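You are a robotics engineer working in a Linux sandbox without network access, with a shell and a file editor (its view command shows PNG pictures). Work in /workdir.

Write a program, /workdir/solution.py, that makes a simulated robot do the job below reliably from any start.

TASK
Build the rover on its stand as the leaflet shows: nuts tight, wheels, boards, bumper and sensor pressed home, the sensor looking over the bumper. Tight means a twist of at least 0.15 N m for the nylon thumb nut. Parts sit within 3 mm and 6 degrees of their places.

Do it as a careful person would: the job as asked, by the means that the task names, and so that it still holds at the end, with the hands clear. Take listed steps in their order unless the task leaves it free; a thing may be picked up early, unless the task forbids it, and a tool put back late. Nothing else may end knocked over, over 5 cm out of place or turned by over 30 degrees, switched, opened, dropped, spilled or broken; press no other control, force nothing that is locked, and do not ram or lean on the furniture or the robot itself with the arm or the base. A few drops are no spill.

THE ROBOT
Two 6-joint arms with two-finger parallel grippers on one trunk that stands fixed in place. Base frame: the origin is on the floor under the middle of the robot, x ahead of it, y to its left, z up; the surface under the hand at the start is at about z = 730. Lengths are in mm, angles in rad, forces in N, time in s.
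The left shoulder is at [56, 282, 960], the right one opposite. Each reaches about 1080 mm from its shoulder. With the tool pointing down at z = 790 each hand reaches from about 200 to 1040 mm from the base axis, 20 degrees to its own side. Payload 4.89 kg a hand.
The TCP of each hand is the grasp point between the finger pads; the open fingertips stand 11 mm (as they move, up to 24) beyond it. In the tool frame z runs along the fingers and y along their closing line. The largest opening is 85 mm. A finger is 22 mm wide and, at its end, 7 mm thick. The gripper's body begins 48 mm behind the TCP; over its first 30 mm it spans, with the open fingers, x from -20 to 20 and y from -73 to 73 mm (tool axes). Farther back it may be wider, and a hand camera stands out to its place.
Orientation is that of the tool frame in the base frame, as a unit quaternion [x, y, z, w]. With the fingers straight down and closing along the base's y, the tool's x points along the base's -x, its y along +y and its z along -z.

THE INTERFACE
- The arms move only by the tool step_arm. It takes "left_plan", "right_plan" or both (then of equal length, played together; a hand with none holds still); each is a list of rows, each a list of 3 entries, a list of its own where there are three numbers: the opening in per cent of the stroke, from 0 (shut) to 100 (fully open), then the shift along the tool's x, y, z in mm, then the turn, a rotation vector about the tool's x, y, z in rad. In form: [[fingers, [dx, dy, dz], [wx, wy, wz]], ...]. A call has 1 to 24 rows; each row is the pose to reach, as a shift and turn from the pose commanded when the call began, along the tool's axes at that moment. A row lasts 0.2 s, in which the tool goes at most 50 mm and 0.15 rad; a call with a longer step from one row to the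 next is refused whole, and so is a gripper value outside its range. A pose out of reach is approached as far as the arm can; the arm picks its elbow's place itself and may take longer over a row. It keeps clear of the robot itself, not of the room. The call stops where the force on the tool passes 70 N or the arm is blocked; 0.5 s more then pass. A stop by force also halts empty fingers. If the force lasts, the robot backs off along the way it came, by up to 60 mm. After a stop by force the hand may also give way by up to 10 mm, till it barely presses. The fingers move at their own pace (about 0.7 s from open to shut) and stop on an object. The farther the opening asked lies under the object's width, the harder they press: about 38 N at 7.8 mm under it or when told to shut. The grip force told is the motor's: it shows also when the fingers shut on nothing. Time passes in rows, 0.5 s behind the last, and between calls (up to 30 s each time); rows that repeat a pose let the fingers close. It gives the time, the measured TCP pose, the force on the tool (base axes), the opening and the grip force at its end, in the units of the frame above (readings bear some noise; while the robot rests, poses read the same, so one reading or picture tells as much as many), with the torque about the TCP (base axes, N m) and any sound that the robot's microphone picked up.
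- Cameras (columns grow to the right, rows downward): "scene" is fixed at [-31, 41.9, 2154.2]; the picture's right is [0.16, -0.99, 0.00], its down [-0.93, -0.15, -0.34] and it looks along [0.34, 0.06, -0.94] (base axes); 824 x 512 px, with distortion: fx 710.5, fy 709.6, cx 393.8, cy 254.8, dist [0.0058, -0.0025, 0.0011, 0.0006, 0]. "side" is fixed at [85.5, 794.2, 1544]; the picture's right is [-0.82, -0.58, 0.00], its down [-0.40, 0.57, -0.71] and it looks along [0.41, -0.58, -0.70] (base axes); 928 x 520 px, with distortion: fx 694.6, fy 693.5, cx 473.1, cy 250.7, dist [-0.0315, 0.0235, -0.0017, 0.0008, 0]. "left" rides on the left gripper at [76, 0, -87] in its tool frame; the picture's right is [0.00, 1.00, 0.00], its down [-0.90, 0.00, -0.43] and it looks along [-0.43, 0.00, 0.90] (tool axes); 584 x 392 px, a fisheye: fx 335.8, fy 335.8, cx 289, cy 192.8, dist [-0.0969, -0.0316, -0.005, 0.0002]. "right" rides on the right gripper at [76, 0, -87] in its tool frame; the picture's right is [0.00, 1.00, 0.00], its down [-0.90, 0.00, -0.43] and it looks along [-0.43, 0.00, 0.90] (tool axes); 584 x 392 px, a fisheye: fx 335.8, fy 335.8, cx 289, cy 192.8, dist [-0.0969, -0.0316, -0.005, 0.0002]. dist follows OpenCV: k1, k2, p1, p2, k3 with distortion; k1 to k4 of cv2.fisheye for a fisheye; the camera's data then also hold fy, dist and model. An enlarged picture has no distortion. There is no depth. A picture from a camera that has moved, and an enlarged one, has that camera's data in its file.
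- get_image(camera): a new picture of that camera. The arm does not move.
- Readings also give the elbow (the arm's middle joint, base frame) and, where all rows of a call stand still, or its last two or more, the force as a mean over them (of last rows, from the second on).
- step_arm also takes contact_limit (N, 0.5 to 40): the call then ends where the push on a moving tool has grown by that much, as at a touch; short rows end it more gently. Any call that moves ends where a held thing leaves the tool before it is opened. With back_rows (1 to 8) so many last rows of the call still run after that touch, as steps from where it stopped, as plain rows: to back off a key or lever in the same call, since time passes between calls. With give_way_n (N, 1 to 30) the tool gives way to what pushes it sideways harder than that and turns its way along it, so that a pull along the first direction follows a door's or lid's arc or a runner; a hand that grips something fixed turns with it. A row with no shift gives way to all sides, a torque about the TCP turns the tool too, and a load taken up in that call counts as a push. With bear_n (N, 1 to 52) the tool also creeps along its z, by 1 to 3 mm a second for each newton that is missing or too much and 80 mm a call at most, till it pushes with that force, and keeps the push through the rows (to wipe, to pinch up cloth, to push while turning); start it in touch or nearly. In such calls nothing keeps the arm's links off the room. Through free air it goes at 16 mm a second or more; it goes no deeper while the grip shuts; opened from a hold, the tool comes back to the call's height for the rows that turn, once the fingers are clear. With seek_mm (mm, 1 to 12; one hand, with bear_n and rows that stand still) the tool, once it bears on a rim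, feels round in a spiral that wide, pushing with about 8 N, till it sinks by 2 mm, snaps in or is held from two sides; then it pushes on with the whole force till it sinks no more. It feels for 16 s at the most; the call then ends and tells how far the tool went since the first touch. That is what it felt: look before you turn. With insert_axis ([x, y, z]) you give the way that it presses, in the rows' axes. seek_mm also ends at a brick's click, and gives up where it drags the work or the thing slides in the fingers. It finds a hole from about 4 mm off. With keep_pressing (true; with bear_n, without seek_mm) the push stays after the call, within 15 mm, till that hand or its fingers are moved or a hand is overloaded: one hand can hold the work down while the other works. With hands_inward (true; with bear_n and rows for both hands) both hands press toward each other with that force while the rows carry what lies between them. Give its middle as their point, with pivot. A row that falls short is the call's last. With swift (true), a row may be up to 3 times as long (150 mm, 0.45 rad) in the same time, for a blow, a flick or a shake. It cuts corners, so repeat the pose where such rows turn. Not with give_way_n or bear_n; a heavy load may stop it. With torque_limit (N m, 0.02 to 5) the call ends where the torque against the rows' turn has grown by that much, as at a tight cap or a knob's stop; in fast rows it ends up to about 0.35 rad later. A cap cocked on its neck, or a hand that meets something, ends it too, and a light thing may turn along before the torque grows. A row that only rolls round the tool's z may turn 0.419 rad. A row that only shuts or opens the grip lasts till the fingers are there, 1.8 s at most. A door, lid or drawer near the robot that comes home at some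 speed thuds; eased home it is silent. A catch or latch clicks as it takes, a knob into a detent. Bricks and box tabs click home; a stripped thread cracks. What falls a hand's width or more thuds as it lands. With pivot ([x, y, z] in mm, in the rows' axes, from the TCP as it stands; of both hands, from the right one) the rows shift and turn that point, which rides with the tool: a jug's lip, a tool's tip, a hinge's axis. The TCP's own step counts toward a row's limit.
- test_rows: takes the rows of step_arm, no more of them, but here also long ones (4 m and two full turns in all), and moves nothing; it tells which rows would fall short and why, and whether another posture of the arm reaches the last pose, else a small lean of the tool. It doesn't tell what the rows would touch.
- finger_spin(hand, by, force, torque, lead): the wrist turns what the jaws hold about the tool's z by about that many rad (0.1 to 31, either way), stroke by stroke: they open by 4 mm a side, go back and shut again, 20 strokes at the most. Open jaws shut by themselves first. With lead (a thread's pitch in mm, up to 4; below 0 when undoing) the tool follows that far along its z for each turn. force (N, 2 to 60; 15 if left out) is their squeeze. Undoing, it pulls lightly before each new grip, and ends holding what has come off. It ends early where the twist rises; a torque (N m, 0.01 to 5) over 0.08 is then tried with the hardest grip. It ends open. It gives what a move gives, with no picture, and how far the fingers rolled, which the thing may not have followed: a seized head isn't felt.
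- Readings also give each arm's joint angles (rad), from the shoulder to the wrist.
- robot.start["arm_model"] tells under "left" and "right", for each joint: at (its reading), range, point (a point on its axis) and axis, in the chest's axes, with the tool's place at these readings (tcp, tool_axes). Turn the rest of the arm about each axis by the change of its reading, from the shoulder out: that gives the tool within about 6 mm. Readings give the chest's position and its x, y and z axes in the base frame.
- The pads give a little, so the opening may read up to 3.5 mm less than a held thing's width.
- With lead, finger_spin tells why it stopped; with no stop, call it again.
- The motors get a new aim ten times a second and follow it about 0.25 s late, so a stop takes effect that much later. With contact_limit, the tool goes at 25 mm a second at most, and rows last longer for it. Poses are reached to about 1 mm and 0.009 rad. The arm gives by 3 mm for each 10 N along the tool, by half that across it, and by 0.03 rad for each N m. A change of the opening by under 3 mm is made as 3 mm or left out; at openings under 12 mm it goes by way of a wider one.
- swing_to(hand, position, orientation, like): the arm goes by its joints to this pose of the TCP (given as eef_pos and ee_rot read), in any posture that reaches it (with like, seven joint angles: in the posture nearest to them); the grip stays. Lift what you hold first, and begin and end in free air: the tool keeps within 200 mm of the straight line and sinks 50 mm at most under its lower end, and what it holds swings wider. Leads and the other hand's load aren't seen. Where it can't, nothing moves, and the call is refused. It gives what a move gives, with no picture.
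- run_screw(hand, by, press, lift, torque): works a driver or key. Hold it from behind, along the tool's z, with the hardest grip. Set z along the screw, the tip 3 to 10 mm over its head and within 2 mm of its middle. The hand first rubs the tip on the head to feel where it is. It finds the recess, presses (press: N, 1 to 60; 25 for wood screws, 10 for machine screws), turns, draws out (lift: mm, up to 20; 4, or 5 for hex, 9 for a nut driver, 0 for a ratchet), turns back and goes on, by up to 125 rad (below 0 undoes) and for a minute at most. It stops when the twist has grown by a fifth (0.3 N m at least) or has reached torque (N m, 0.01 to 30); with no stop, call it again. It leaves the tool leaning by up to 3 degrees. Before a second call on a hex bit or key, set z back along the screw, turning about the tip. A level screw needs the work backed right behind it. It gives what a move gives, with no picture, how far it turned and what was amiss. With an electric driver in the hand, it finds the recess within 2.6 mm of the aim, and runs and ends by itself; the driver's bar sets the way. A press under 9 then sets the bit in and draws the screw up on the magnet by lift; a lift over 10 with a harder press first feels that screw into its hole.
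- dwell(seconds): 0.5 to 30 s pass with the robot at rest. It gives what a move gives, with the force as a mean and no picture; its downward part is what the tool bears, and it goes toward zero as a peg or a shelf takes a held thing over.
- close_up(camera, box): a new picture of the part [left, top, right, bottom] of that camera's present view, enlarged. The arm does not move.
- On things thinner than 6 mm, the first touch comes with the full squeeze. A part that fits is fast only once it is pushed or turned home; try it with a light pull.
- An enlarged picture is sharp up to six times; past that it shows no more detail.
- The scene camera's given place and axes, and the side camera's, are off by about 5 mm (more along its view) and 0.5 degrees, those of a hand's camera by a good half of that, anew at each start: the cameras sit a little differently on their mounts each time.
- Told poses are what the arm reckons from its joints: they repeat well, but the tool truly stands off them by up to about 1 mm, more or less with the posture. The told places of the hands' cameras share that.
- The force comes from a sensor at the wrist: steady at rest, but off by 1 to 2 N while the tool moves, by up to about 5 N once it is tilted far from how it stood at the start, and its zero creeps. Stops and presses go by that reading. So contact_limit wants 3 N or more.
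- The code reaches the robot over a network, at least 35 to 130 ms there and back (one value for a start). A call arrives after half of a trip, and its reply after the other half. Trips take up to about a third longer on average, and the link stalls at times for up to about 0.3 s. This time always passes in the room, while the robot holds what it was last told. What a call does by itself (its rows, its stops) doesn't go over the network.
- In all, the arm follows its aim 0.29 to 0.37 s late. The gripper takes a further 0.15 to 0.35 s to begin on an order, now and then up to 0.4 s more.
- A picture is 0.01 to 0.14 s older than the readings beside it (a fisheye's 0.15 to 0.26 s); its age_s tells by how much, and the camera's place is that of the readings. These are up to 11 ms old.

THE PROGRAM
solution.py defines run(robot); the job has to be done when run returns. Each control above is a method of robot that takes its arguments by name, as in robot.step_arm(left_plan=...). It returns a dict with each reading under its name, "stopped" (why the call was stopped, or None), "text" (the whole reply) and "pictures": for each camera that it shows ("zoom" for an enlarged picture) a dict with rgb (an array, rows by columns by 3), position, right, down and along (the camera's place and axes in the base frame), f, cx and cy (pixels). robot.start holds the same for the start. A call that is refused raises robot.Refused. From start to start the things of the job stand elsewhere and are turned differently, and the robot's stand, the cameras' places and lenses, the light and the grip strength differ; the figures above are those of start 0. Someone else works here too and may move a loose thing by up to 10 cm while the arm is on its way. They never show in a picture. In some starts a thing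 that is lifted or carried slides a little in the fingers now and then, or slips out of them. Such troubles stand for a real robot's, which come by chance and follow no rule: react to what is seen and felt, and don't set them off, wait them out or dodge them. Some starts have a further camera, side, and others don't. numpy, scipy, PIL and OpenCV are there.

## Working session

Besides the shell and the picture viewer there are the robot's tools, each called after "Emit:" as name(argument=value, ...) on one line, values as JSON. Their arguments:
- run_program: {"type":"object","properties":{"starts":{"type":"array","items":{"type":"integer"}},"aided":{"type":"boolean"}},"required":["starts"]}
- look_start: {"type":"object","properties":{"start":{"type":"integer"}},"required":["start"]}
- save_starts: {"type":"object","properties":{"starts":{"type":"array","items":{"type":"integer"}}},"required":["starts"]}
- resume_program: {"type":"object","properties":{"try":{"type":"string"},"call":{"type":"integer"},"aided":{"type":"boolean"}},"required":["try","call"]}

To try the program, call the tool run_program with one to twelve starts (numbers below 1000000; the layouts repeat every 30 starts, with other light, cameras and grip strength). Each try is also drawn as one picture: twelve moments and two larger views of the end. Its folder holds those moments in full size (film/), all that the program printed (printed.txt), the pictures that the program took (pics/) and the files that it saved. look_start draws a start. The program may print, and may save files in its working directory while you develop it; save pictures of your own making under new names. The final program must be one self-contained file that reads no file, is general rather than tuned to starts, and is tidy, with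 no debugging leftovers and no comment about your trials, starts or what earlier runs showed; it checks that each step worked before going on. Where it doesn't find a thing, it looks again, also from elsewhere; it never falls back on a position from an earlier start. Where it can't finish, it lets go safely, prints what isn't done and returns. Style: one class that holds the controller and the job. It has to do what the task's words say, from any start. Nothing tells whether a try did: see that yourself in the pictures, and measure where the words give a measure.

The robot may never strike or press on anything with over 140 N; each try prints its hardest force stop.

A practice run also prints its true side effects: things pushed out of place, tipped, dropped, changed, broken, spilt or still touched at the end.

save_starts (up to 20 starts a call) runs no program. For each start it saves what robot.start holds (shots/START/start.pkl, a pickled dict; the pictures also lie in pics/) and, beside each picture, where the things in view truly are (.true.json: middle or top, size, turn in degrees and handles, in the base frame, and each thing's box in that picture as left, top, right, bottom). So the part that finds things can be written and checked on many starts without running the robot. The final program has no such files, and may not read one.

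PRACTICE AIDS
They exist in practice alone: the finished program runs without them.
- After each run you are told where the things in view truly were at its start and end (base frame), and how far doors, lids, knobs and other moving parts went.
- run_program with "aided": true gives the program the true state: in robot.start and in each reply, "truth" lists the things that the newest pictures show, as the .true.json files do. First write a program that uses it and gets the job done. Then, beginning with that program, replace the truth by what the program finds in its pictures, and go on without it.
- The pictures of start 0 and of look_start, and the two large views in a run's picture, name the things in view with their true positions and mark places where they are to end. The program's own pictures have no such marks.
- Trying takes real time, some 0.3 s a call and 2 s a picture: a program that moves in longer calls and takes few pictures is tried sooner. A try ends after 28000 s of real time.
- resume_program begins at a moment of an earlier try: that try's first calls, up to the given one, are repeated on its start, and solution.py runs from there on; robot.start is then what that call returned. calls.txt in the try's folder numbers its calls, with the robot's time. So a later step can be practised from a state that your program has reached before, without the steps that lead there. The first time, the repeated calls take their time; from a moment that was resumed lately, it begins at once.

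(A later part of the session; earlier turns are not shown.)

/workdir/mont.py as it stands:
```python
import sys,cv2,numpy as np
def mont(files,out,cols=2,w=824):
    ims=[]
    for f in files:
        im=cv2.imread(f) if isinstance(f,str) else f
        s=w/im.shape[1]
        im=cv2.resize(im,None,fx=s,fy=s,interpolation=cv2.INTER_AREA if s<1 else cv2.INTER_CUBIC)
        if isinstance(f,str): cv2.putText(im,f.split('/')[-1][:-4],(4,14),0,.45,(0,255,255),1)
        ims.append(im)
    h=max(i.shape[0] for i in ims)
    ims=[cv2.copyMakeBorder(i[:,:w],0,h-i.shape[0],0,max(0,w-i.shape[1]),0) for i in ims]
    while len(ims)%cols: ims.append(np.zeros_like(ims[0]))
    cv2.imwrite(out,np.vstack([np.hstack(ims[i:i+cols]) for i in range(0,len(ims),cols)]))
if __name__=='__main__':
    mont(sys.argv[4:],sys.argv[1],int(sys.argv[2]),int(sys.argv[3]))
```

```bash
cd /workdir && cat src/j_plan.py src/k_handle.py
```

```text
    # ------------------------------------------------------------ choosing a hand and a grasp

    def holding(self, side, thing, poses, push=-EZ, lean=90.0, among=slice(None)):
        """For each grasp, the least awkward of these poses to hold a thing at: its cost, the pose, the fingers' room."""
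        options, poses = grasps(thing.part), np.array(poses)
        tools = (poses[:, None] @ options.tools[among]).reshape(-1, 4, 4)
        leans = np.degrees(np.arccos(np.clip(tools[:, :3, 2] @ push, -1, 1)))
        costs, rooms, fair = np.full(len(tools), np.inf), np.zeros(len(tools)), leans < lean
        widths = np.tile(options.widths[among], len(poses))
        costs[fair], rooms[fair] = strain(side, self.relief(but=thing), tools[fair], widths[fair])
        costs += (leans / 50) ** 2 + np.maximum(0, SIDES[side] * (self.bench[1, 3] - tools[:, 1, 3])) / 500
        costs, rooms = costs.reshape(len(poses), -1), rooms.reshape(len(poses), -1)
        best = costs.argmin(0), np.arange(costs.shape[1])
        return Record(costs=costs[best], poses=poses[best[0]], rooms=rooms[best])

    def fittings(self, thing, spots):
        """For each hand and each of these places, how the thing can be held there."""
        return [(side, spot, self.holding(side, thing, shifted(goal_of(spot), -spot.early * push_of(spot)) @ thing.part.turns,
                                          push_of(spot), spot.lean))
                for side in SIDES for spot in spots if SIDES[side] * push_of(spot)[1] < 0.5]

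    def transfer(self, side, thing, taking, leaving, spot=None, among=None):
        """The best way to take a thing from where it is to where it is wanted, in one hold."""
        options = grasps(thing.part)
        among = np.arange(len(options.costs)) if among is None else among
        costs = options.costs[among] + taking.costs[among] + leaving.costs
        i = costs.argmin()
        return Record(cost=costs[i], hand=self.hands[side], thing=thing, spot=spot, grasp=options.tools[among[i]],
                      width=options.widths[among[i]], start=taking.poses[among[i]], end=leaving.poses[i],
                      room=taking.rooms[among[i]], end_room=leaving.rooms[i])

    def free_spots(self, thing):
        """A few clear places on the mat, away from the rover, to put a thing down."""
        cells = np.stack(np.meshgrid(*(np.arange(0, n, 4) for n in MAP_SIZE), [0], indexing="ij"), -1)[:, :, 0]
        mat = self.bench[2, 3] - STAND_HEIGHT
        points = cells + np.r_[MAP_CORNER, mat]
        x, y, _ = np.moveaxis(place(inverse(self.bench), points), 2, 0)
        clear = (np.abs(self.relief(but=thing)[2][::4, ::4] - mat) < 0.5) & ((np.abs(y) > 128) | (x > 125))
        room = 4 * cv2.distanceTransform(clear.astype(np.uint8), cv2.DIST_L2, 5)
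        merit = np.where(room > 0.8 * thing.part.body.radius + 6,
                         np.minimum(room, 75) - np.abs(y) / 25 - np.maximum(0, -x) / 8, -np.inf)
        spots = []
        for side in (1, -1, 1, -1):
            on_side = np.where(side * y > 0, merit, -np.inf)
            if np.isfinite(on_side.max()):
                spots.append(points[np.unravel_index(on_side.argmax(), merit.shape)])
                merit[np.linalg.norm(points - spots[-1], axis=2) < 90] = -np.inf
        return spots

    def resting_poses(self, thing, rests):
        """Poses on free spots of the mat, in these attitudes turned every way."""
        part = thing.part
        ends = [frame(axes=turn(EZ, yaw) @ rest) for rest in rests for yaw in range(0, 360, 30)]
        return np.array([shifted(end, spot - np.r_[place(end, part.body.middle)[:2], lowest(part, end)])
                         for spot in self.free_spots(thing) for end in ends]).reshape(-1, 4, 4)

    def laying(self, thing, attitudes):
        """The best way to put a thing on a free spot in one of these attitudes."""
        plans, ends = [Record(cost=np.inf)], self.resting_poses(thing, attitudes)
        for side in SIDES:
            taking = self.holding(side, thing, thing.pose @ thing.part.turns)
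            among = shortlist(thing.part, taking.costs)
            if len(among) and len(ends):
                plans.append(self.transfer(side, thing, taking, self.holding(side, thing, ends, among=among), among=among))
        return min(plans, key=lambda plan: plan.cost)

    def righting(self, thing):
        """The way to let go of a thing on a free spot as nearly upright as one hold can bring it."""
        for tilt in (0, 30, 45, 60, 75, 90, 120, 150, 180):
            plan = self.laying(thing, [turn(axis, tilt) for axis in (EX, -EX, EY, -EY)[:1 if thing.part.round else 4]])
            if np.isfinite(plan.cost):
                break
        return plan

    def shifting(self, thing, takings, fittings):
        """The best way to put a thing down elsewhere on the mat, with an eye to the holds that have to follow."""
        part, costs = thing.part, grasps(thing.part).costs
        ends = self.resting_poses(thing, part.rests)
        wanted = [EZ] if part is WHEEL else [goal_of(spot)[2, :3] for _, spot, _ in fittings]
        ready = [end for end in ends if min(angle(up, end[2, :3]) for up in wanted) < 10][:24:3]
        firsts, seconds = {}, []
        for side in SIDES if ready else ():
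            firsts[side] = shortlist(part, takings[side].costs)
            direct = [fitting.costs for other, _, fitting in fittings if other == side] + [costs + np.inf]
            for onward in (np.min(direct, 0), self.holding(side, thing, ready).costs + 6):
                among = shortlist(part, onward)
                seconds.append((side, among, (costs + onward)[among]))
        best = Record(cost=np.inf)
        for end in ends:
            plan = min((self.transfer(side, thing, takings[side], self.holding(side, thing, [end], among=among), among=among)
                        for side, among in firsts.items() if len(among)), key=lambda plan: plan.cost, default=best)
            if plan.cost < best.cost:
                later = np.inf
                for side, among, onward in seconds:
                    if onward.min(initial=np.inf) < min(later, best.cost - plan.cost):
                        later = min(later, np.min(onward + self.holding(side, thing, [end], among=among).costs))
                plan.cost += later
                best = min(best, plan, key=lambda plan: plan.cost)
        return best

    def plan(self, things, spots):
        """The best next move toward filling one of these places with one of these things."""
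        plans, known = [], []
        for thing in things:
            fittings = self.fittings(thing, spots)
            takings = {side: self.holding(side, thing, thing.pose @ thing.part.turns) for side in SIDES}
            plans += [self.transfer(side, thing, takings[side], fitting, spot) for side, spot, fitting in fittings]
            known.append((thing, takings, fittings))
        if min(plan.cost for plan in plans) > 5.5:
            plans += [self.shifting(*entry) for entry in known]
        if min(plan.cost for plan in plans) == np.inf:
            plans += [self.righting(thing) for thing in things]
        return min(plans, key=lambda plan: plan.cost)
    # ------------------------------------------------------------ picking up and putting down

    def pick(self, plan):
        """Take a thing as planned, after a last look from just above it."""
        hand, thing, name = plan.hand, plan.thing, plan.thing.part.name
        trace("PLAN", name, hand.side, "cost", plan.cost, "w", plan.width, "rooms", plan.room, plan.end_room, "spot" if plan.spot else "shift", plan.end[:3, 3], "z", (plan.start @ plan.grasp)[:3, 2], (plan.end @ plan.grasp)[:3, 2], "tip", place(plan.grasp, (0, 0, fingertip(plan.width))))  #dev
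        thing.pose = plan.start
        grasp = thing.pose @ plan.grasp
        up = way_up(grasp)
        hand.fingers = min(100.0, 100 * (plan.width + 2 * (LEAST_GAP + plan.room - 1)) / STROKE)
        self.travel(hand, shifted(grasp, HOVER * up))
        self.settle(hand)
        view = self.look(hand, middle_of(thing), thing.part.body.radius + 15)
        self.refit(thing, [view] + thing.views)
        thing.pose = untwisted(thing.part, thing.pose, plan.start)
        share = edge_share(thing.part.body, thing.pose, [view], self.bodies(but=thing))
        trace("hover", name, thing.match, share, show(plan.start, thing.pose))  #dev
        if share < 0.7 * SEEN or np.any(apart(thing.pose, plan.start) > np.array([4, 8])):
            raise Trouble(f"the {name} isn't where it was")
        self.move(hand, self.aimed(hand, thing.pose @ plan.grasp), stride=5, contact_limit=8)
        self.set_fingers(hand, 0)
        trace("gripped", self.opening(hand), plan.width, self.told[hand.side + "_grip_force"], self.told[hand.side + "_ft_force"])  #dev
        if not -4.5 < self.opening(hand) - plan.width < 2.5:
            self.set_fingers(hand, plan.width + 2 * LEAST_GAP)
            raise Trouble(f"the fingers didn't close on the {name}")
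        middle = thing.part.body.middle
        hand.load, hand.width, hand.grip = thing, self.opening(hand), inverse(self.tool(hand)) @ thing.pose
        hand.grip[1, 3] += place(inverse(plan.grasp), middle)[1] - place(hand.grip, middle)[1]
        self.forget(thing)
        self.move(hand, shifted(hand.aim, HOVER * up))

    def aimed(self, hand, target, share=0.5):
        """What to command so that the tool, which stands a little off its aim, comes to this pose."""
        return nudged(target, share * step_between(self.tool(hand), hand.aim))

    def sight_load(self, hand, view):
        """Find how the held thing sits in the fingers; it may have slid."""
        if not self.holds(hand):
            raise Trouble("the load slipped out of the fingers")
        part, tool, pads = hand.load.part, view.tool, frame((0, 0, fingertip(hand.width) - 6))
        expected, tries = tool @ hand.grip, []
        slides = sorted(itertools.product((-4, 0, 4), (0, 4, 9), (-20, 0, 20)), key=np.linalg.norm)
        for spread, (x, z, degrees) in [(HELD_FAST, (0, 0, 0))] + [(HELD_LOOSELY, slide) for slide in slides]:
            guess = tool @ pads @ frame((x, 0, z), turn(EY, degrees)) @ inverse(pads) @ hand.grip
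            pose = fit(part.body, guess, [view], (2.5, 1.5, 1, 0.7, 0.5, 0.4), (), spread, axes=tool[:3, :3])
            pose = untwisted(part, pose, expected)
            doubt = 0.03 * bool(tries) + np.sum(apart(expected, pose) / np.array([80, 300]))
            tries.append((edge_share(part.body, pose, [view]) - doubt, -len(tries), pose))
            if len(tries) > 1 and max(tries)[0] > 0.7:
                break
        pose = max(tries)[2]
        trace("load", max(tries)[0], -max(tries)[1], len(tries), show(hand.grip, inverse(tool) @ pose))  #dev
        hand.grip = inverse(tool) @ pose

    def release(self, hand, room):
        """Let go of the held thing where it is."""
        thing, hand.load = hand.load, None
        thing.pose, thing.views = self.tool(hand) @ hand.grip, []
        self.things.append(thing)
        self.set_fingers(hand, hand.width + 2 + 2 * (LEAST_GAP + max(room, 1) - 1))

    def withdraw(self, hand):
        """Take the hand out from among things: back along the way it pushed, if it did, and up."""
        if hand.way_in is not None:
            self.move(hand, shifted(hand.aim, -20 * hand.way_in))
            hand.way_in = None
        self.move(hand, shifted(hand.aim, HOVER * way_up(hand.aim)))

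    def set_down(self, hand, end, room):
        """Put the held thing on the mat at this pose, or as near as the fingers can come."""
        body = hand.load.part.body
        self.travel(hand, shifted(end, HOVER * EZ) @ inverse(hand.grip))
        self.settle(hand)
        self.sight_load(hand, self.look(hand, place(self.tool(hand) @ hand.grip, body.middle), body.radius + 15))
        tool = end @ inverse(hand.grip)
        self.move(hand, shifted(tool, HOVER * EZ))
        if not self.glide(hand, shifted(tool, 6 * EZ), 5, contact_limit=6):
            self.feel(hand, -8 * EZ, 4)
        if levelled(hand.load.part, end)[1] > 5:
            self.tumbled.add(hand.load.part.name)
        self.release(hand, room)
        self.withdraw(hand)

    def put_away(self, hand):
        """Put the held thing down on a free spot, whichever way it can rest in the present hold."""
        part = hand.load.part
        ends = self.resting_poses(hand.load, part.rests + [DOWN @ hand.grip[:3, :3]])
        for above in (0, 5, 12, 25):
            tools = frame(above * EZ) @ ends @ inverse(hand.grip)
            costs, rooms = strain(hand.side, self.relief(), tools, np.full(len(ends), hand.width))
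            if np.isfinite(costs).any():
                best = np.argmin(costs + [levelled(part, end)[1] / 3 for end in ends])
                return self.set_down(hand, ends[best], rooms[best])
        raise Trouble(f"there is no place to put the {part.name} down")

    # ------------------------------------------------------------ fitting parts

    def feel(self, hand, shift, force):
        """Go slowly till the hand meets something; gives whether it did."""
        stopped = self.glide(hand, shifted(hand.aim, shift), 1.6, contact_limit=force)
        return bool(stopped)

    def press(self, hand, way, force, seconds=1.6, **options):
        """Bear on what the hand meets along this direction."""
        self.play(hand, [hand.aim] * round(5 * seconds), bear_n=force, insert_axis=(way @ hand.aim[:3, :3]).tolist(),
                  **options)

    def press_home(self, hand, way, forces):
        """Press harder and harder till something snaps or the hand slides on; then take the push off."""
        start = self.tool(hand)[:3, 3]
        for force in forces:
            self.press(hand, way, max(3.0, force - hand.idle_force @ way))
            trace("pressed", force, self.heard, (self.tool(hand)[:3, 3] - start) @ way, self.told[hand.side + "_ft_force"] - hand.idle_force)  #dev
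            if "snap" in self.heard or (self.tool(hand)[:3, 3] - start) @ way > 8:
                break
        here = self.tool(hand)
        hand.aim = shifted(here, GIVE * force * (way + (way @ here[:3, 2]) * here[:3, 2]))
        self.play(hand, [here] * 2)

    def hold_down(self, hand):
        """Bear on the battery with shut fingers, so that the stand doesn't slide under a push from the side."""
        tips = self.chassis.pose @ frame((0, 0, BATTERY.body.high[2] + fingertip(0)), turn(EZ, 180) @ DOWN)
        hand.fingers = 0.0
        self.travel(hand, shifted(tips, 50 * EZ), alone=False)
        self.move(hand, shifted(tips, 8 * EZ))
        self.press(hand, -EZ, 35, 2, keep_pressing=True)
        hand.way_in = -EZ
        trace("holding", show(self.tool(hand), tips), self.told[hand.side + "_ft_force"])  #dev

    def tool_for(self, hand, spot, way_round, short):
        """The tool's pose at which the held thing stands this far short of its place."""
        return shifted(goal_of(spot) @ way_round, -short * push_of(spot)) @ inverse(hand.grip)

    def line_up(self, hand, spot, way_round):
        """Bring the held thing, by sight, to just short of its place."""
        body = spot.part.body
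        for short in (spot.depth + 5, spot.depth + 1.5):
            self.settle(hand)
            middle = (place(self.tool(hand) @ hand.grip, body.middle) + place(goal_of(spot), body.middle)) / 2
            view = self.look(hand, middle, max(55, body.radius + 25))
            self.sight_load(hand, view)
            self.sight_rover([view], spot.host.thing, [(body, view.tool @ hand.grip)])
            trace("off", show(self.tool(hand), self.tool_for(hand, spot, way_round, 0)))  #dev
            if not self.has_room(hand, self.tool_for(hand, spot, way_round, spot.early + 2)):
                raise Trouble(f"the {spot.part.name} has slid too far in the fingers")
            hand.idle_force = np.array(self.told[hand.side + "_ft_force"])
            self.move(hand, self.aimed(hand, self.tool_for(hand, spot, way_round, short), 1))
            hand.way_in = push_of(spot)

    def enter(self, hand, spot, way_round):
        """Lead the lined-up thing past the rim of its place; gives whether it went in."""
        def short():
            return (self.tool_for(hand, spot, way_round, 0)[:3, 3] - self.tool(hand)[:3, 3]) @ push

        push = push_of(spot)
        self.feel(hand, push * (spot.depth + 3), 3.5 if spot.early else 5)
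        trace("in", short(), show(self.tool(hand), self.tool_for(hand, spot, way_round, 0)), self.told[hand.side + "_ft_force"] - hand.idle_force)  #dev
        for force, options in ((7, {}), (7, {}), (12, {"seek_mm": 2})):
            if short() > spot.entered and not self.heard:
                self.press(hand, push, max(3.0, force - hand.idle_force @ push), **options)
                trace("sought", force, short(), show(self.tool(hand), self.tool_for(hand, spot, way_round, 0)), self.told[hand.side + "_ft_force"] - hand.idle_force)  #dev
        return short() <= spot.entered + 0.5 or "snap" in self.heard

    def poke(self, hand, spot):
        """Press a part home with the tips of the shut fingers."""
        push, body = push_of(spot), spot.part.body
        aside = 3.0 if spot.part is BUMPER else 0.0
        top = 100 * (1 - cast(body, np.array([aside, 0, 100]), np.array([[aside, 0, 0]]))[0][0])
        tips = surface(finger_prisms(0), 1) @ hand.aim[:3, :3].T
        foremost = tips[tips @ push > np.max(tips @ push) - 0.3].mean(0)
        touch = frame(place(goal_of(spot), (aside, 0, top)) - foremost, hand.aim[:3, :3])
        self.move(hand, shifted(hand.aim, -push * max(0, 25 + (hand.aim[:3, 3] - touch[:3, 3]) @ push)))
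        self.set_fingers(hand, 0)
        self.move(hand, shifted(touch, -25 * push))
        self.settle(hand)
        self.move(hand, self.aimed(hand, shifted(touch, -push * (spot.depth + 3)), 1))
        hand.way_in = push
        self.feel(hand, push * (spot.depth + 5), 5)
        trace("poke", show(self.tool(hand), touch))  #dev
        self.press_home(hand, push, (28, 36))
        self.withdraw(hand)

    def nut_height(self, hand, spot):
        """How far the nut on this stud is seen to stand above the deck."""
        self.settle(hand)
        view = self.look(hand, place(goal_of(spot), NUT.body.middle), 55)
        self.sight_rover([view], spot.host.thing)
        poses = [fit(NUT.body, shifted(goal_of(spot), height * EZ), [view], (1.5, 1, 0.7, 0.5), spread=ON_STUD)
                 for height in range(0, 9, 2)]
        shares = [edge_share(NUT.body, pose, [view]) for pose in poses]
        trace("nut", np.array(shares), np.array([p[2, 3] - goal_of(spot)[2, 3] for p in poses]))  #dev
        height = poses[np.argmax(shares)][2, 3] - goal_of(spot)[2, 3]
        if max(shares) < 0.7 * SEEN or height < -2:
            self.tumbled.add(NUT.name)
            raise Trouble("the nut doesn't sit properly on its stud")
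        return height

    def tighten(self, hand, spot):
        """Run the nut down its stud till it is tight, with the fingertips high enough to pass over the sockets."""
        stopped = None
        for _ in range(7):
            if self.nut_height(hand, spot) < 1.5 and stopped:
                return
            axes = aligning(hand.aim[:3, 2], -EZ) @ hand.aim[:3, :3]
            tips = frame(place(goal_of(spot), (0, 0, NUT_GRIP_HEIGHT + fingertip(2 * NUT.body.high[0]))), axes)
            self.move(hand, self.aimed(hand, tips, 1))
            reply = self.ask("finger_spin", hand=hand.side, by=12.5, torque=NUT_TORQUE, lead=NUT_PITCH)
            hand.aim, hand.fingers, stopped = self.tool(hand), 100 * self.opening(hand) / STROKE, reply["stopped"]
            trace("spun", show(self.tool(hand), tips), self.opening(hand))  #dev
        raise Trouble("the nut doesn't come tight")

    def seated(self, hand, thing, spot, slack=0.0):
        """Whether the thing is seen in its place, or within `slack` mm more of it; if not at once, from closer by."""
        part, views = thing.part, []
        for toward in (None, (-0.3, 0.4, 1), (-0.3, -0.4, 1)):
            middle = place(goal_of(spot), part.body.middle)
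            if toward:
                self.go_to_see(hand, middle, toward - 0.5 * push_of(spot) * [1, 1, 0], 230)
            self.settle(hand)
            views.append(self.look(hand, middle, max(55, part.body.radius + 25)))
            self.sight_rover(views[-1:], spot.host.thing)
            goal = untwisted(part, min(goal_of(spot) @ part.turns, key=lambda pose: apart(pose, thing.pose)[1]), thing.pose)
            others = self.bodies(but=thing)
            poses = [fit(part.body, start, views, (2, 1.5, 1, 0.7, 0.5), others, spread)
                     for start, spread in ((goal, IN_PLACE), (goal, ROUGHLY), (thing.pose, ROUGHLY))]
            shares = [edge_share(part.body, pose, views, others) for pose in poses] + np.array([0.06, 0, 0])
            thing.pose = untwisted(part, poses[shares.argmax()], goal)
            trace("check", part.name, shares, show(goal, thing.pose))  #dev
            if shares.max() > SEEN and np.all(apart(goal, thing.pose) < np.array([2.2 + slack, 4 + slack])):
                thing.pose = thing.pose if slack else goal
                return True
        if shares.max() < SEEN:
            self.forget(thing)
            self.lose(part, middle)
        return False

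    def insert(self, plan):
        """Put the held thing into its place, make it fast there, and see that it is."""
        hand, thing, spot, push = plan.hand, plan.thing, plan.spot, push_of(plan.spot)
        way_round = inverse(goal_of(spot)) @ shifted(plan.end, spot.early * push)
        self.travel(hand, self.tool_for(hand, spot, way_round, spot.depth + 20))
        if spot.part is WHEEL:
            self.hold_down(self.other(hand))
        self.heard = ""
        for _ in range(3):
            self.line_up(hand, spot, way_round)
            if self.enter(hand, spot, way_round):
                break
            self.move(hand, self.tool_for(hand, spot, way_round, spot.depth + 12))
        else:
            raise Trouble(f"the {spot.part.name} doesn't go in")
        self.press_home(hand, push, (18, 23, 28) if spot.snaps and not spot.early else (3,) if spot.early else (8,))
        self.release(hand, plan.end_room)
        hand.way_in = None
        if spot.part is NUT:
            self.tighten(hand, spot)
        self.withdraw(hand)
        for _ in range(2):
            if spot.snaps and "snap" not in self.heard and self.seated(hand, thing, spot, spot.depth):
                self.travel(hand, shifted(self.tool_for(hand, spot, way_round, spot.early), HOVER * EZ), alone=False)
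                self.poke(hand, spot)
        if spot.part is WHEEL:
            self.withdraw(self.other(hand))
        if "snap" in self.heard or spot.part is NUT:
            thing.pose = goal_of(spot) @ way_round
        elif spot.snaps or not self.seated(hand, thing, spot):
            raise Trouble(f"the {spot.part.name} isn't home")
        thing.fitted, spot.thing = True, thing
```

```bash
cd /workdir && cat src/l_job.py devtail.py xdrop.py
```

```text
    # ------------------------------------------------------------ the job

    def advance(self, spots):
        """One move toward filling one of these places: the part goes in, or is laid so that it can."""
        part = spots[0].part
        self.seek(part)
        plan = self.plan(self.loose(part), spots)
        thing = plan.thing if np.isfinite(plan.cost) else self.loose(part)[0]
        self.inspect(thing, plan.hand if np.isfinite(plan.cost) else self.nearer_hand(middle_of(thing)))
        plan = self.plan([thing], spots)
        if not np.isfinite(plan.cost):
            raise Trouble(f"there is no way to hold the {part.name}")
        self.pick(plan)
        if plan.spot:
            self.insert(plan)
        else:
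            self.set_down(plan.hand, plan.end, plan.end_room)

    def in_the_way(self, thing, wanted):
        """Whether a loose thing lies on the rover or, when the wheels are wanted, would hinder or be hemmed in by them."""
        x, y, z = place(inverse(self.chassis.pose) @ thing.pose, thing.part.body.hull).T
        width = np.where(z > 13 - STAND_HEIGHT, 125, 92) if wanted is WHEEL and thing.part is not WHEEL else 70 * (z > -3)
        return not thing.fitted and not thing.stays and np.any((np.abs(x) < 115) & (np.abs(y) < width))

    def move_aside(self, thing):
        self.inspect(thing, self.nearer_hand(middle_of(thing)))
        plan = self.laying(thing, [levelled(thing.part, thing.pose)[0][:3, :3]])
        if not np.isfinite(plan.cost):
            plan = self.righting(thing)
        if np.isfinite(plan.cost):
            self.pick(plan)
            self.set_down(plan.hand, plan.end, plan.end_room)
        else:
            thing.stays = True

    def recover(self):
        """After a trouble: both hands clear and empty, and the rover found again."""
        for hand in sorted(self.hands.values(), key=lambda hand: hand.load is None):
            self.settle(hand)
            if not self.holds(hand) and hand.way_in is None and 5 < self.opening(hand) and hand.fingers == 0:
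                self.set_fingers(hand, self.opening(hand) + 2 * LEAST_GAP)
            if hand.aim[2, 3] < TABLE + 200:
                self.withdraw(hand)
        for hand in self.hands.values():
            if hand.load:
                self.put_away(hand)
        if self.steps and self.rover_in_doubt:
            self.find_rover(min(self.hands.values(), key=lambda hand: apart(hand.aim, self.bench)[0]))

    def attempt(self, action, *arguments):
        """Try one action, and clear up first if the last one went wrong; gives whether it worked."""
        try:
            if self.upset:
                self.recover()
                self.upset = False
            else:
                action(*arguments)
                return True
        except (Trouble, self.robot.Refused) as trouble:
            print(f"Trouble: {trouble}")
            trace("TROUBLE", trouble)  #dev
            self.upset, self.troubles = True, self.troubles + 1
            if self.troubles > MOST_TROUBLES:
                raise GivingUp("too much has gone wrong") from trouble
        return False

    def do_step(self, spots):
        """Fill all places of one step of the leaflet."""
        self.troubles = 0
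        for _ in range(8 * len(spots) + 3 * MOST_TROUBLES):
            empty = [spot for spot in spots if spot.thing is None]
            if not empty:
                return
            hindering = [thing for thing in self.things if self.in_the_way(thing, spots[0].part)]
            self.lost = [(part, point) for part, point in self.lost if self.missing(part)]
            if self.lost:
                self.attempt(self.track_down)
            elif hindering:
                self.attempt(self.move_aside, hindering[0])
            else:
                self.attempt(self.advance, empty)
            checkpoint(self, "move")  #dev
        raise GivingUp(f"the {spots[0].part.name} can't be brought into its place")

    def look_over(self):
        """A last look at the rover from both sides; parts that don't show in their places count as not done."""
        views = []
        for hand in self.hands.values():
            middle = place(self.chassis.pose, (0, 0, 25))
            self.go_to_see(hand, middle, (-0.35, 0.6 * SIDES[hand.side], 1), 270)
            views.append(self.look(hand, middle, 135))
        self.sight_rover(views)
        for spot in itertools.chain(*self.steps[2:]):
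            thing, others = spot.thing, self.bodies(but=spot.thing)
            pose = fit(spot.part.body, thing.pose, views, (1.5, 1, 0.7), others, IN_PLACE)
            trace("last", spot.part.name, edge_share(spot.part.body, pose, views, others), show(thing.pose, pose))  #dev
            if edge_share(spot.part.body, pose, views, others) < 0.7 * SEEN:
                spot.thing = None

    def finish(self):
        """Leave the table with empty hands."""
        self.troubles = 0
        while not self.attempt(lambda: [self.park(hand) for hand in self.hands.values()]):
            pass

    def build(self):
        try:
            for stage in (self.locate, self.survey, self.take_stock):
                while not self.attempt(stage):
                    pass
            checkpoint(self, "survey")  #dev
            self.assemble()
        except GivingUp as reason:
            print(f"Stopped: {reason}")
        with contextlib.suppress(GivingUp):
            self.finish()
        undone = [spot.part.name for spot in itertools.chain(*self.steps) if spot.thing is None]
        print("The rover is built." if self.steps and not undone else f"Not done: {', '.join(undone) or 'everything'}")

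    def assemble(self):
        for spots in self.steps:
            self.do_step(spots)
        while not self.attempt(self.look_over):
            pass


def run(robot):
    RoverBuilder(robot).build()
# dev only
import pickle, os, time, sys, traceback
np.set_printoptions(precision=2, suppress=True, linewidth=220)
DEV = Record(b=None, calls=0, n=0, quiet=False, file=None, t0=time.time(), drop=None, rows=None)
def trace(*a):
    line = f"[{DEV.calls} {DEV.b.told['time_s'] if DEV.b else 0:.0f}] " + " ".join(f"{x:.2f}" if isinstance(x, (float, np.floating)) else str(x) for x in a)
    if DEV.file is None: DEV.file = open('trace.txt', 'a') if DEV.b and DEV.b.robot else sys.stdout
    DEV.file.write(line + "\n"); DEV.file.flush()
def show(a, b): return step_between(a, b) * [1, 1, 1, 57.3, 57.3, 57.3]
PARTS = {p.name: p for p in LOOSE + [CHASSIS]}
class Pick(pickle.Pickler):
    def persistent_id(s, o):
        if isinstance(o, Record) and hasattr(o, 'body') and hasattr(o, 'holds'): return 'p' + o.name
class Unpick(pickle.Unpickler):
    def persistent_load(s, i): return PARTS[i[1:]]
class Counting:
    def __init__(s, robot): s.robot, s.start, s.Refused = robot, robot.start, robot.Refused
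    def __getattr__(s, name):
        def call(**k):
            DEV.calls += 1
            r = getattr(s.robot, name)(**k)
            if name in ('finger_spin',) or r.get('heard', 'snap') != 'snap':
                trace(name, {a: v for a, v in k.items() if 'plan' not in a}, {a: v for a, v in r.items() if not any(x in a for x in ('pictures', 'text', 'eef_pos', 'ee_rot', 'joint', 'elbow', 'chest', 'time_s', 'ft_force', 'moment', 'opening', 'grip_force', 'mean force')) and v})
            return r
        return call
def checkpoint(b, tag):
    state = {k: v for k, v in b.__dict__.items() if k not in ('robot', 'maps', 'told', 'locate', 'survey', 'take_stock')}
    state['told'] = {k: v for k, v in b.told.items() if k != 'pictures'}; state['calls'] = DEV.calls; state['n'] = DEV.n
    os.makedirs('ck', exist_ok=True)
    with open(f'ck/{DEV.calls:04d}.pkl', 'wb') as f: Pick(f).dump(state)
    trace('CHECKPOINT', tag, 'cpu', round(time.process_time()), 'wall', round(time.time() - DEV.t0))
def restore(robot, path):
    b = RoverBuilder.__new__(RoverBuilder); b.robot = Counting(robot) if robot else None; b.maps = {}
    b.__dict__.update(Unpick(open(path, 'rb')).load()); DEV.calls = b.calls; DEV.n = b.n; DEV.b = b
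    return b
def fresh(robot):
    DEV.b = RoverBuilder(Counting(robot)); return DEV.b
_look = RoverBuilder.look
def look(self, hand, point, half):
    v = _look(self, hand, point, half); DEV.n += 1; os.makedirs('views', exist_ok=True); v.n = DEV.calls
    d = {k: x for k, x in v.__dict__.items() if k not in ('smooth', 'shades', 'own', 'rgb')}
    d.update(own2=[(self.opening(h), self.tool(h)) for h in self.hands.values()], jpg=cv2.imencode('.jpg', v.rgb, [1, 97, cv2.IMWRITE_JPEG_SAMPLING_FACTOR, cv2.IMWRITE_JPEG_SAMPLING_FACTOR_444])[1], opening=self.opening(hand), side=hand.side, things=self.things, load=hand.load, grip=hand.grip, bench=self.bench, why=sys._getframe(1).f_code.co_name)
    with open(f'views/{DEV.calls:04d}.pkl', 'wb') as f: Pick(f).dump(d)
    return v
RoverBuilder.look = look
def load_view(path):
    v = Record(**Unpick(open(path, 'rb')).load()); v.rgb = cv2.imdecode(v.jpg, 1); v.smooth = cv2.GaussianBlur(v.rgb, (0, 0), 0.8).astype(np.float32)
    v.own = [(gripper(round(o)), t) for o, t in getattr(v, 'own2', [(v.opening, v.tool)])]; v.shades = shade_of(v); return v
def guarded(f):
    try: f()
    except Exception: print(traceback.format_exc()[-900:])
def run(robot):
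    guarded(fresh(robot).build)
def resume(robot, path, edit=None):
    b = restore(robot, '/workdir/runs/' + path)
    if edit: edit(b)
    b.locate = b.survey = b.take_stock = lambda: None
    guarded(b.build)
# dev: drop parts on purpose near the end of carries
DROP = Record(p=0.4, most=7, made=0, rng=None, only=None, seen={})
_pick, _play, _ask = RoverBuilder.pick, RoverBuilder.play, RoverBuilder.ask
def pick(self, plan):
    DEV.drop = None
    _pick(self, plan)
    name = plan.thing.part.name
    if DROP.rng is None: DROP.rng = np.random.default_rng(int(abs(self.bench[0, 3]) * 1000) + DEV.calls)
    p = DROP.p * {'motor': .45, 'wheel': .35, 'nut': .8}.get(name, 1.3)
    if plan.spot and DROP.made < DROP.most and DROP.seen.get(name, 0) < 1 and DROP.rng.random() < p and (not DROP.only or name in DROP.only):
        DEV.drop = (plan.end @ plan.grasp)[:2, 3], DROP.rng.uniform(8, 90)
def play(self, hand, poses, **options):
    if DEV.drop is not None and hand.load:
        near = np.flatnonzero(np.linalg.norm(np.array(poses)[:, :2, 3] - DEV.drop[0], axis=1) < DEV.drop[1])
        if len(near) and not options:
            DEV.rows, DEV.drop = (near[0], min(100., 100 * (hand.width + 25) / STROKE)), None
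            thing, hand.load = hand.load, None
            DROP.made += 1; DROP.seen[thing.part.name] = DROP.seen.get(thing.part.name, 0) + 1
            _play(self, hand, poses); hand.fingers = DEV.rows[1]; DEV.rows = None; self.ask("dwell", seconds=1.5)
            point = place(self.tool(hand) @ hand.grip, thing.part.body.middle)
            trace("INJECTED", thing.part.name, point, "from rover", place(inverse(self.chassis.pose), place(poses[near[0]] @ hand.grip, thing.part.body.middle)))
            self.lose(thing.part, point)
            raise Trouble(f"injected drop of the {thing.part.name}")
    return _play(self, hand, poses, **options)
def ask(self, control, **k):
    if DEV.rows is not None:
        for key in k:
            if key.endswith('_plan'):
                for row in k[key][DEV.rows[0]:]: row[0] = DEV.rows[1]
    return _ask(self, control, **k)
RoverBuilder.pick, RoverBuilder.play, RoverBuilder.ask = pick, play, ask
```

```bash
cd /workdir/runs && for r in 018_start16 018_start19 019_start20 019_start21 019_start22; do echo == $r; grep -E "PLAN nut|\] nut |spun|finger_spin" $r/trace.txt | cut -c1-420 | head -14; done
```

```text
== 018_start16
[447 907] PLAN nut left cost 11.15 w 22.60 rooms 2.00 4.00 shift [647.   260.   753.27] z [ 0.35  0.34 -0.87] [-0.87  0.   -0.5 ] tip [0.17 0.   8.71]
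[471 952] PLAN nut left cost 1.00 w 22.60 rooms 1.00 4.00 spot [668.99 -15.23 801.04] z [-0. -0. -1.] [-0.  0. -1.] tip [0.  0.  2.5]
[532 1074] PLAN nut right cost 0.09 w 22.60 rooms 4.00 4.00 spot [811.19 -18.79 799.22] z [ 0. -0. -1.] [-0.  0. -1.] tip [0. 0. 4.]
[556 1115] PLAN nut right cost 0.09 w 22.60 rooms 4.00 4.00 spot [811.19 -18.79 799.22] z [-0.01  0.   -1.  ] [-0.  0. -1.] tip [0. 0. 4.]
[589 1200] nut [0.18 0.89 0.89 0.89 0.9 ] [-2.7   5.25  5.26  5.26  5.27]
[591 1202] finger_spin {'hand': 'right', 'by': 12.5, 'torque': 0.23, 'lead': 1.0} {'fingers rolled': 12.497, 'strokes': 5}
[591 1245] spun [ -0.36   0.32   1.78   0.33   0.41 175.77] 34.00
[593 1246] nut [0.87 0.87 0.87 0.87 0.87] [4.54 4.57 4.58 4.59 4.59]
[595 1248] finger_spin {'hand': 'right', 'by': 12.5, 'torque': 0.23, 'lead': 1.0} {'fingers rolled': 12.497, 'strokes': 5}
[595 1298] spun [-0.31 -0.13  1.58 -0.71 -0.19 -3.78] 34.00
[597 1299] nut [0.88 0.88 0.88 0.88 0.88] [2.44 2.45 2.45 2.46 2.49]
[599 1301] finger_spin {'hand': 'right', 'by': 12.5, 'torque': 0.23, 'lead': 1.0} {'fingers rolled': 12.497, 'strokes': 5}
[599 1351] spun [ 0.22  1.55  2.79  0.88 -0.74 -4.13] 33.20
[601 1353] nut [0.72 0.73 0.73 0.72 0.16] [0.35 0.38 0.4  0.55 9.62]
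== 018_start19
[471 912] PLAN nut left cost 0.00 w 22.60 rooms 4.00 4.00 spot [568.93  83.88 801.23] z [-0.  0. -1.] [-0. -0. -1.] tip [0.  0.  2.5]
== 019_start20
[441 932] PLAN nut left cost 0.00 w 22.60 rooms 4.00 4.00 spot [669.19 -14.41 800.58] z [ 0.  0. -1.] [-0.  0. -1.] tip [0.  0.  2.5]
[462 974] nut [0.26 0.87 0.87 0.87 0.87] [-2.03  5.92  5.96  5.97  5.98]
[464 976] finger_spin {'hand': 'left', 'by': 12.5, 'torque': 0.23, 'lead': 1.0} {'fingers rolled': 12.497, 'strokes': 5}
[464 1027] spun [ 0.31 -0.07  0.07  0.3   0.39 -3.82] 34.00
[466 1028] nut [0.19 0.84 0.85 0.85 0.85] [-2.89  5.44  5.48  5.49  5.52]
[468 1030] finger_spin {'hand': 'left', 'by': 12.5, 'torque': 0.23, 'lead': 1.0} {'fingers rolled': 12.497, 'strokes': 5}
[468 1082] spun [ 0.67 -0.31 -0.09  0.06  0.36 -4.2 ] 34.00
[470 1083] nut [0.81 0.82 0.81 0.8  0.69] [3.19 3.55 3.59 3.72 4.4 ]
[472 1084] finger_spin {'hand': 'left', 'by': 12.5, 'torque': 0.23, 'lead': 1.0} {'fingers rolled': 12.497, 'strokes': 5}
[472 1136] spun [ 0.6   0.78 -0.29 -0.4   0.27 -4.45] 34.00
[474 1137] nut [0.91 0.91 0.91 0.78 0.36] [1.56 1.57 1.6  2.47 5.83]
[476 1139] finger_spin {'hand': 'left', 'by': 12.5, 'torque': 0.23, 'lead': 1.0} {'stopped': 'the grip shut on nothing', 'fingers rolled': 0.489, 'strokes': 1}
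[476 1165] spun [  0.71   0.25  -3.27  -0.24   0.28 163.15] 0.00
[478 1166] nut [0.17 0.14 0.71 0.74 0.74] [-0.61 -0.3   8.42  8.66  8.76]
== 019_start21
[334 666] PLAN nut left cost 0.00 w 22.60 rooms 4.00 4.00 shift [684.   224.   741.67] z [ 0.  0. -1.] [ 0.  0. -1.] tip [0.  0.  2.5]
[599 1233] PLAN nut left cost 0.00 w 22.60 rooms 4.00 4.00 spot [ 620.55 -115.95  800.98] z [-0.  0. -1.] [-0. -0. -1.] tip [0.  0.  2.5]
[620 1271] nut [0.24 0.91 0.91 0.91 0.91] [-3.46  6.29  6.3   6.3   6.3 ]
[622 1272] finger_spin {'hand': 'left', 'by': 12.5, 'torque': 0.23, 'lead': 1.0} {'stopped': 'the grip shut on nothing'}
[622 1288] spun [  6.57   2.44   2.57  -0.    -0.7  -30.25] 0.00
[673 1358] PLAN nut left cost 0.00 w 22.60 rooms 4.00 4.00 spot [ 631.55 -102.05  799.99] z [-0.  0. -1.] [-0. -0. -1.] tip [0.  0.  2.5]
[719 1446] PLAN nut left cost 0.09 w 22.60 rooms 4.00 4.00 shift [568.    88.   741.67] z [-0.03 -0.02 -1.  ] [-0.  0. -1.] tip [0. 0. 4.]
[743 1499] PLAN nut left cost 0.00 w 22.60 rooms 4.00 4.00 spot [ 631.55 -102.05  799.99] z [-0. -0. -1.] [-0. -0. -1.] tip [0.  0.  2.5]
[763 1537] nut [0.26 0.68 0.71 0.71 0.71] [-2.93  5.99  6.09  6.13  6.16]
[765 1538] finger_spin {'hand': 'left', 'by': 12.5, 'torque': 0.23, 'lead': 1.0} {'fingers rolled': 12.497, 'strokes': 5}
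[765 1590] spun [ 0.28  0.72  3.84 -0.26  0.32 -4.04] 34.80
[767 1591] nut [0.26 0.84 0.85 0.84 0.84] [-3.33  4.87  4.89  4.9   4.93]
[769 1593] finger_spin {'hand': 'left', 'by': 12.5, 'torque': 0.23, 'lead': 1.0} {'fingers rolled': 12.497, 'strokes': 5}
[769 1645] spun [ 2.26 -0.37 -0.38 -0.24  0.09 -4.05] 34.80
== 019_start22
[236 462] PLAN nut left cost 0.00 w 22.60 rooms 4.00 4.00 shift [520.   300.   741.37] z [ 0.  0. -1.] [ 0.  0. -1.] tip [0.  0.  2.5]
[411 837] PLAN nut left cost 0.00 w 22.60 rooms 4.00 4.00 spot [570.26 -15.03 800.73] z [-0.02  0.02 -1.  ] [-0.  0. -1.] tip [0.  0.  2.5]
[431 876] nut [0.29 0.86 0.86 0.86 0.86] [-3.27  6.34  6.38  6.39  6.4 ]
[433 878] finger_spin {'hand': 'left', 'by': 12.5, 'torque': 0.23, 'lead': 1.0} {'fingers rolled': 12.497, 'strokes': 5}
[433 937] spun [ 2.06 -2.97  2.24 -0.27 -0.61 -3.47] 55.20
[435 938] nut [0.88 0.87 0.87 0.87 0.87] [4.28 4.43 4.44 4.45 4.49]
[437 939] finger_spin {'hand': 'left', 'by': 12.5, 'torque': 0.23, 'lead': 1.0} {'fingers rolled': 12.497, 'strokes': 5}
[437 990] spun [ 1.73 -1.64 -0.38 -0.2  -0.96 -3.26] 34.00
[439 992] nut [0.74 0.72 0.73 0.66 0.43] [2.72 2.81 2.86 3.43 4.52]
[441 993] finger_spin {'hand': 'left', 'by': 12.5, 'torque': 0.23, 'lead': 1.0} {'fingers rolled': 12.497, 'strokes': 5}
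[441 1043] spun [ 1.63 -0.04  0.68  0.29 -0.3  -3.73] 32.80
[443 1045] nut [0.9  0.9  0.9  0.5  0.34] [1.39 1.4  1.43 2.76 5.73]
[445 1046] finger_spin {'hand': 'left', 'by': 12.5, 'torque': 0.23, 'lead': 1.0} {'stopped': 'the twist at the wrist rose to the torque asked for', 'fingers rolled': 0.157, 'strokes': 3}
[445 1081] spun [   0.33   -0.58   -0.28   -0.21    0.96 -160.69] 33.20
```

```bash
cd /workdir; cat sv.py; ls runs/019_start20 runs/019_start20/ck
```

```text
"""sv.py run call[,call..] [cols] [size]: overlay of the things known at the NEXT view (or same with 's') on stored views"""
import sys,glob,os
exec(open('/workdir/lib.py').read())
from mont import mont
def overlay(v,items,g=1.4,s=1.0,col=(0,255,255)):
    im=cv2.resize((255*(v.rgb[:,:,::-1]/255.)**(1/g)).astype(np.uint8),None,fx=s,fy=s,interpolation=cv2.INTER_CUBIC)
    for b,p in items:
        i=seen_edges(b,p,v,[(bb,pp) for bb,pp in items if bb is not b or pp is not p])
        for q in project(v,place(p,b.points[i])): cv2.circle(im,tuple(int(x) for x in ((q+.5)*s-.5)*16),int(16*max(1,s*.7)),col,-1,cv2.LINE_AA,4)
    return im
def rundir(r): return sorted(glob.glob(f'/workdir/runs/{r}*'))[0]
if __name__=='__main__':
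    d=rundir(sys.argv[1]); files=sorted(glob.glob(d+'/views/*.pkl')); ns=[int(os.path.basename(f)[:4]) for f in files]
    ims=[]; size=int(sys.argv[4]) if len(sys.argv)>4 else 584
    want=[]
    for a in sys.argv[2].split(','):
        mode=a.lstrip('0123456789-'); a=a[:len(a)-len(mode)]
        lo,hi=(map(int,a.split('-')) if '-' in a else (int(a),int(a)))
        want+=[(n,mode) for n in ns if lo<=n<=hi]
    for n,mode in want:
        k=ns.index(n); v=load_view(files[k]); w=v
        if 'n' in mode and k+1<len(files): w=load_view(files[k+1])
        if 'c' in mode: w=Record(things=Unpick(open([f for f in sorted(glob.glob(d+'/ck/*')) if int(f[-8:-4])>=n][0],'rb')).load()['things'],load=None)
        items=[] if 'r' in mode else [(t.part.body,t.pose) for t in w.things]+([(w.load.part.body,v.tool@w.grip)] if w.load and v.load else [])
        im=overlay(v,items,s=max(1,size/584)); cv2.putText(im,f'{n} {v.why} {v.side}',(4,16),0,.6,(0,0,255),2); ims.append(im)
    mont(ims,'/workdir/v/a.png',min(len(ims),int(sys.argv[3]) if len(sys.argv)>3 else 3),size)
runs/019_start20:
calls.txt
ck
film
film.png
pics
printed.txt
solution.py
trace.txt
views

runs/019_start20/ck:
0078.pkl
0102.pkl
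0132.pkl
0155.pkl
0182.pkl
0214.pkl
0237.pkl
0257.pkl
0285.pkl
0318.pkl
0351.pkl
0377.pkl
0407.pkl
0432.pkl
0488.pkl
0491.pkl
0517.pkl
0520.pkl
0522.pkl
0528.pkl
0531.pkl
0533.pkl
0539.pkl
0542.pkl
0544.pkl
0550.pkl
0572.pkl
0575.pkl
0577.pkl
0586.pkl
0589.pkl
0595.pkl
0598.pkl
0600.pkl
0606.pkl
0609.pkl
0611.pkl
0614.pkl
0623.pkl
0626.pkl
0632.pkl
0635.pkl
0637.pkl
0643.pkl
```

```bash
cd /workdir/runs/019_start23 && grep -n -E "^\[(17[0-9]|18[0-9]|19[0-9]) " trace.txt | cut -c1-260; sed -n 176,188p calls.txt | cut -c1-300
```

```text
54:[170 344] pressed 8  0.10 [-1.   0.1  7.4]
55:[175 350] rover 0.71 [ 0.03 -0.09 -0.01  0.   -0.   -0.03]
56:[175 350] check motor [0.96 0.92 0.91] [ 0.18 -0.03  0.03 -0.01 -0.03 -0.1 ]
57:[175 350] CHECKPOINT move cpu 91 wall 377
58:[178 359] PLAN motor left cost 4.63 w 64.00 rooms 4.00 2.00 spot [631.4   70.47 784.97] z [ 0.85 -0.16 -0.5 ] [-0.   -0.5  -0.87] tip [ 0.   -4.43 12.06]
59:[180 368] STOP None [3.88 3.49]
60:[182 370] hover motor 0.84 0.94 [ 0.71 -0.91  0.    0.    0.   -0.04]
61:[184 373] gripped 0.00 64.00 24.00 [3.1, 4.2, -3.4]
62:[185 375] TROUBLE the fingers didn't close on the motor
63:[185 375] CHECKPOINT move cpu 97 wall 397
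64:[188 378] CHECKPOINT move cpu 97 wall 399
65:[191 389] PLAN motor left cost 4.62 w 64.00 rooms 4.00 2.00 spot [631.4   70.47 784.97] z [ 0.85 -0.16 -0.5 ] [-0.   -0.5  -0.87] tip [ 0.   -4.43 12.06]
66:[193 397] STOP None [2.71 3.09]
67:[195 398] hover motor 0.85 0.94 [ 0.02  0.24 -0.   -0.    0.    0.  ]
68:[197 401] gripped 0.00 64.00 23.30 [2.8, 4.1, -3.1]
69:[198 403] TROUBLE the fingers didn't close on the motor
70:[198 403] CHECKPOINT move cpu 103 wall 418
176 357.6 s step_arm
177 358.7 s dwell
178 358.7 s close_up
179 364.8 s step_arm
180 368.5 s step_arm
181 369.5 s dwell
182 369.6 s close_up
183 370.8 s step_arm
184 372.9 s step_arm
185 374.6 s step_arm
186 375.6 s dwell
187 377.1 s step_arm
188 378.1 s dwell
```

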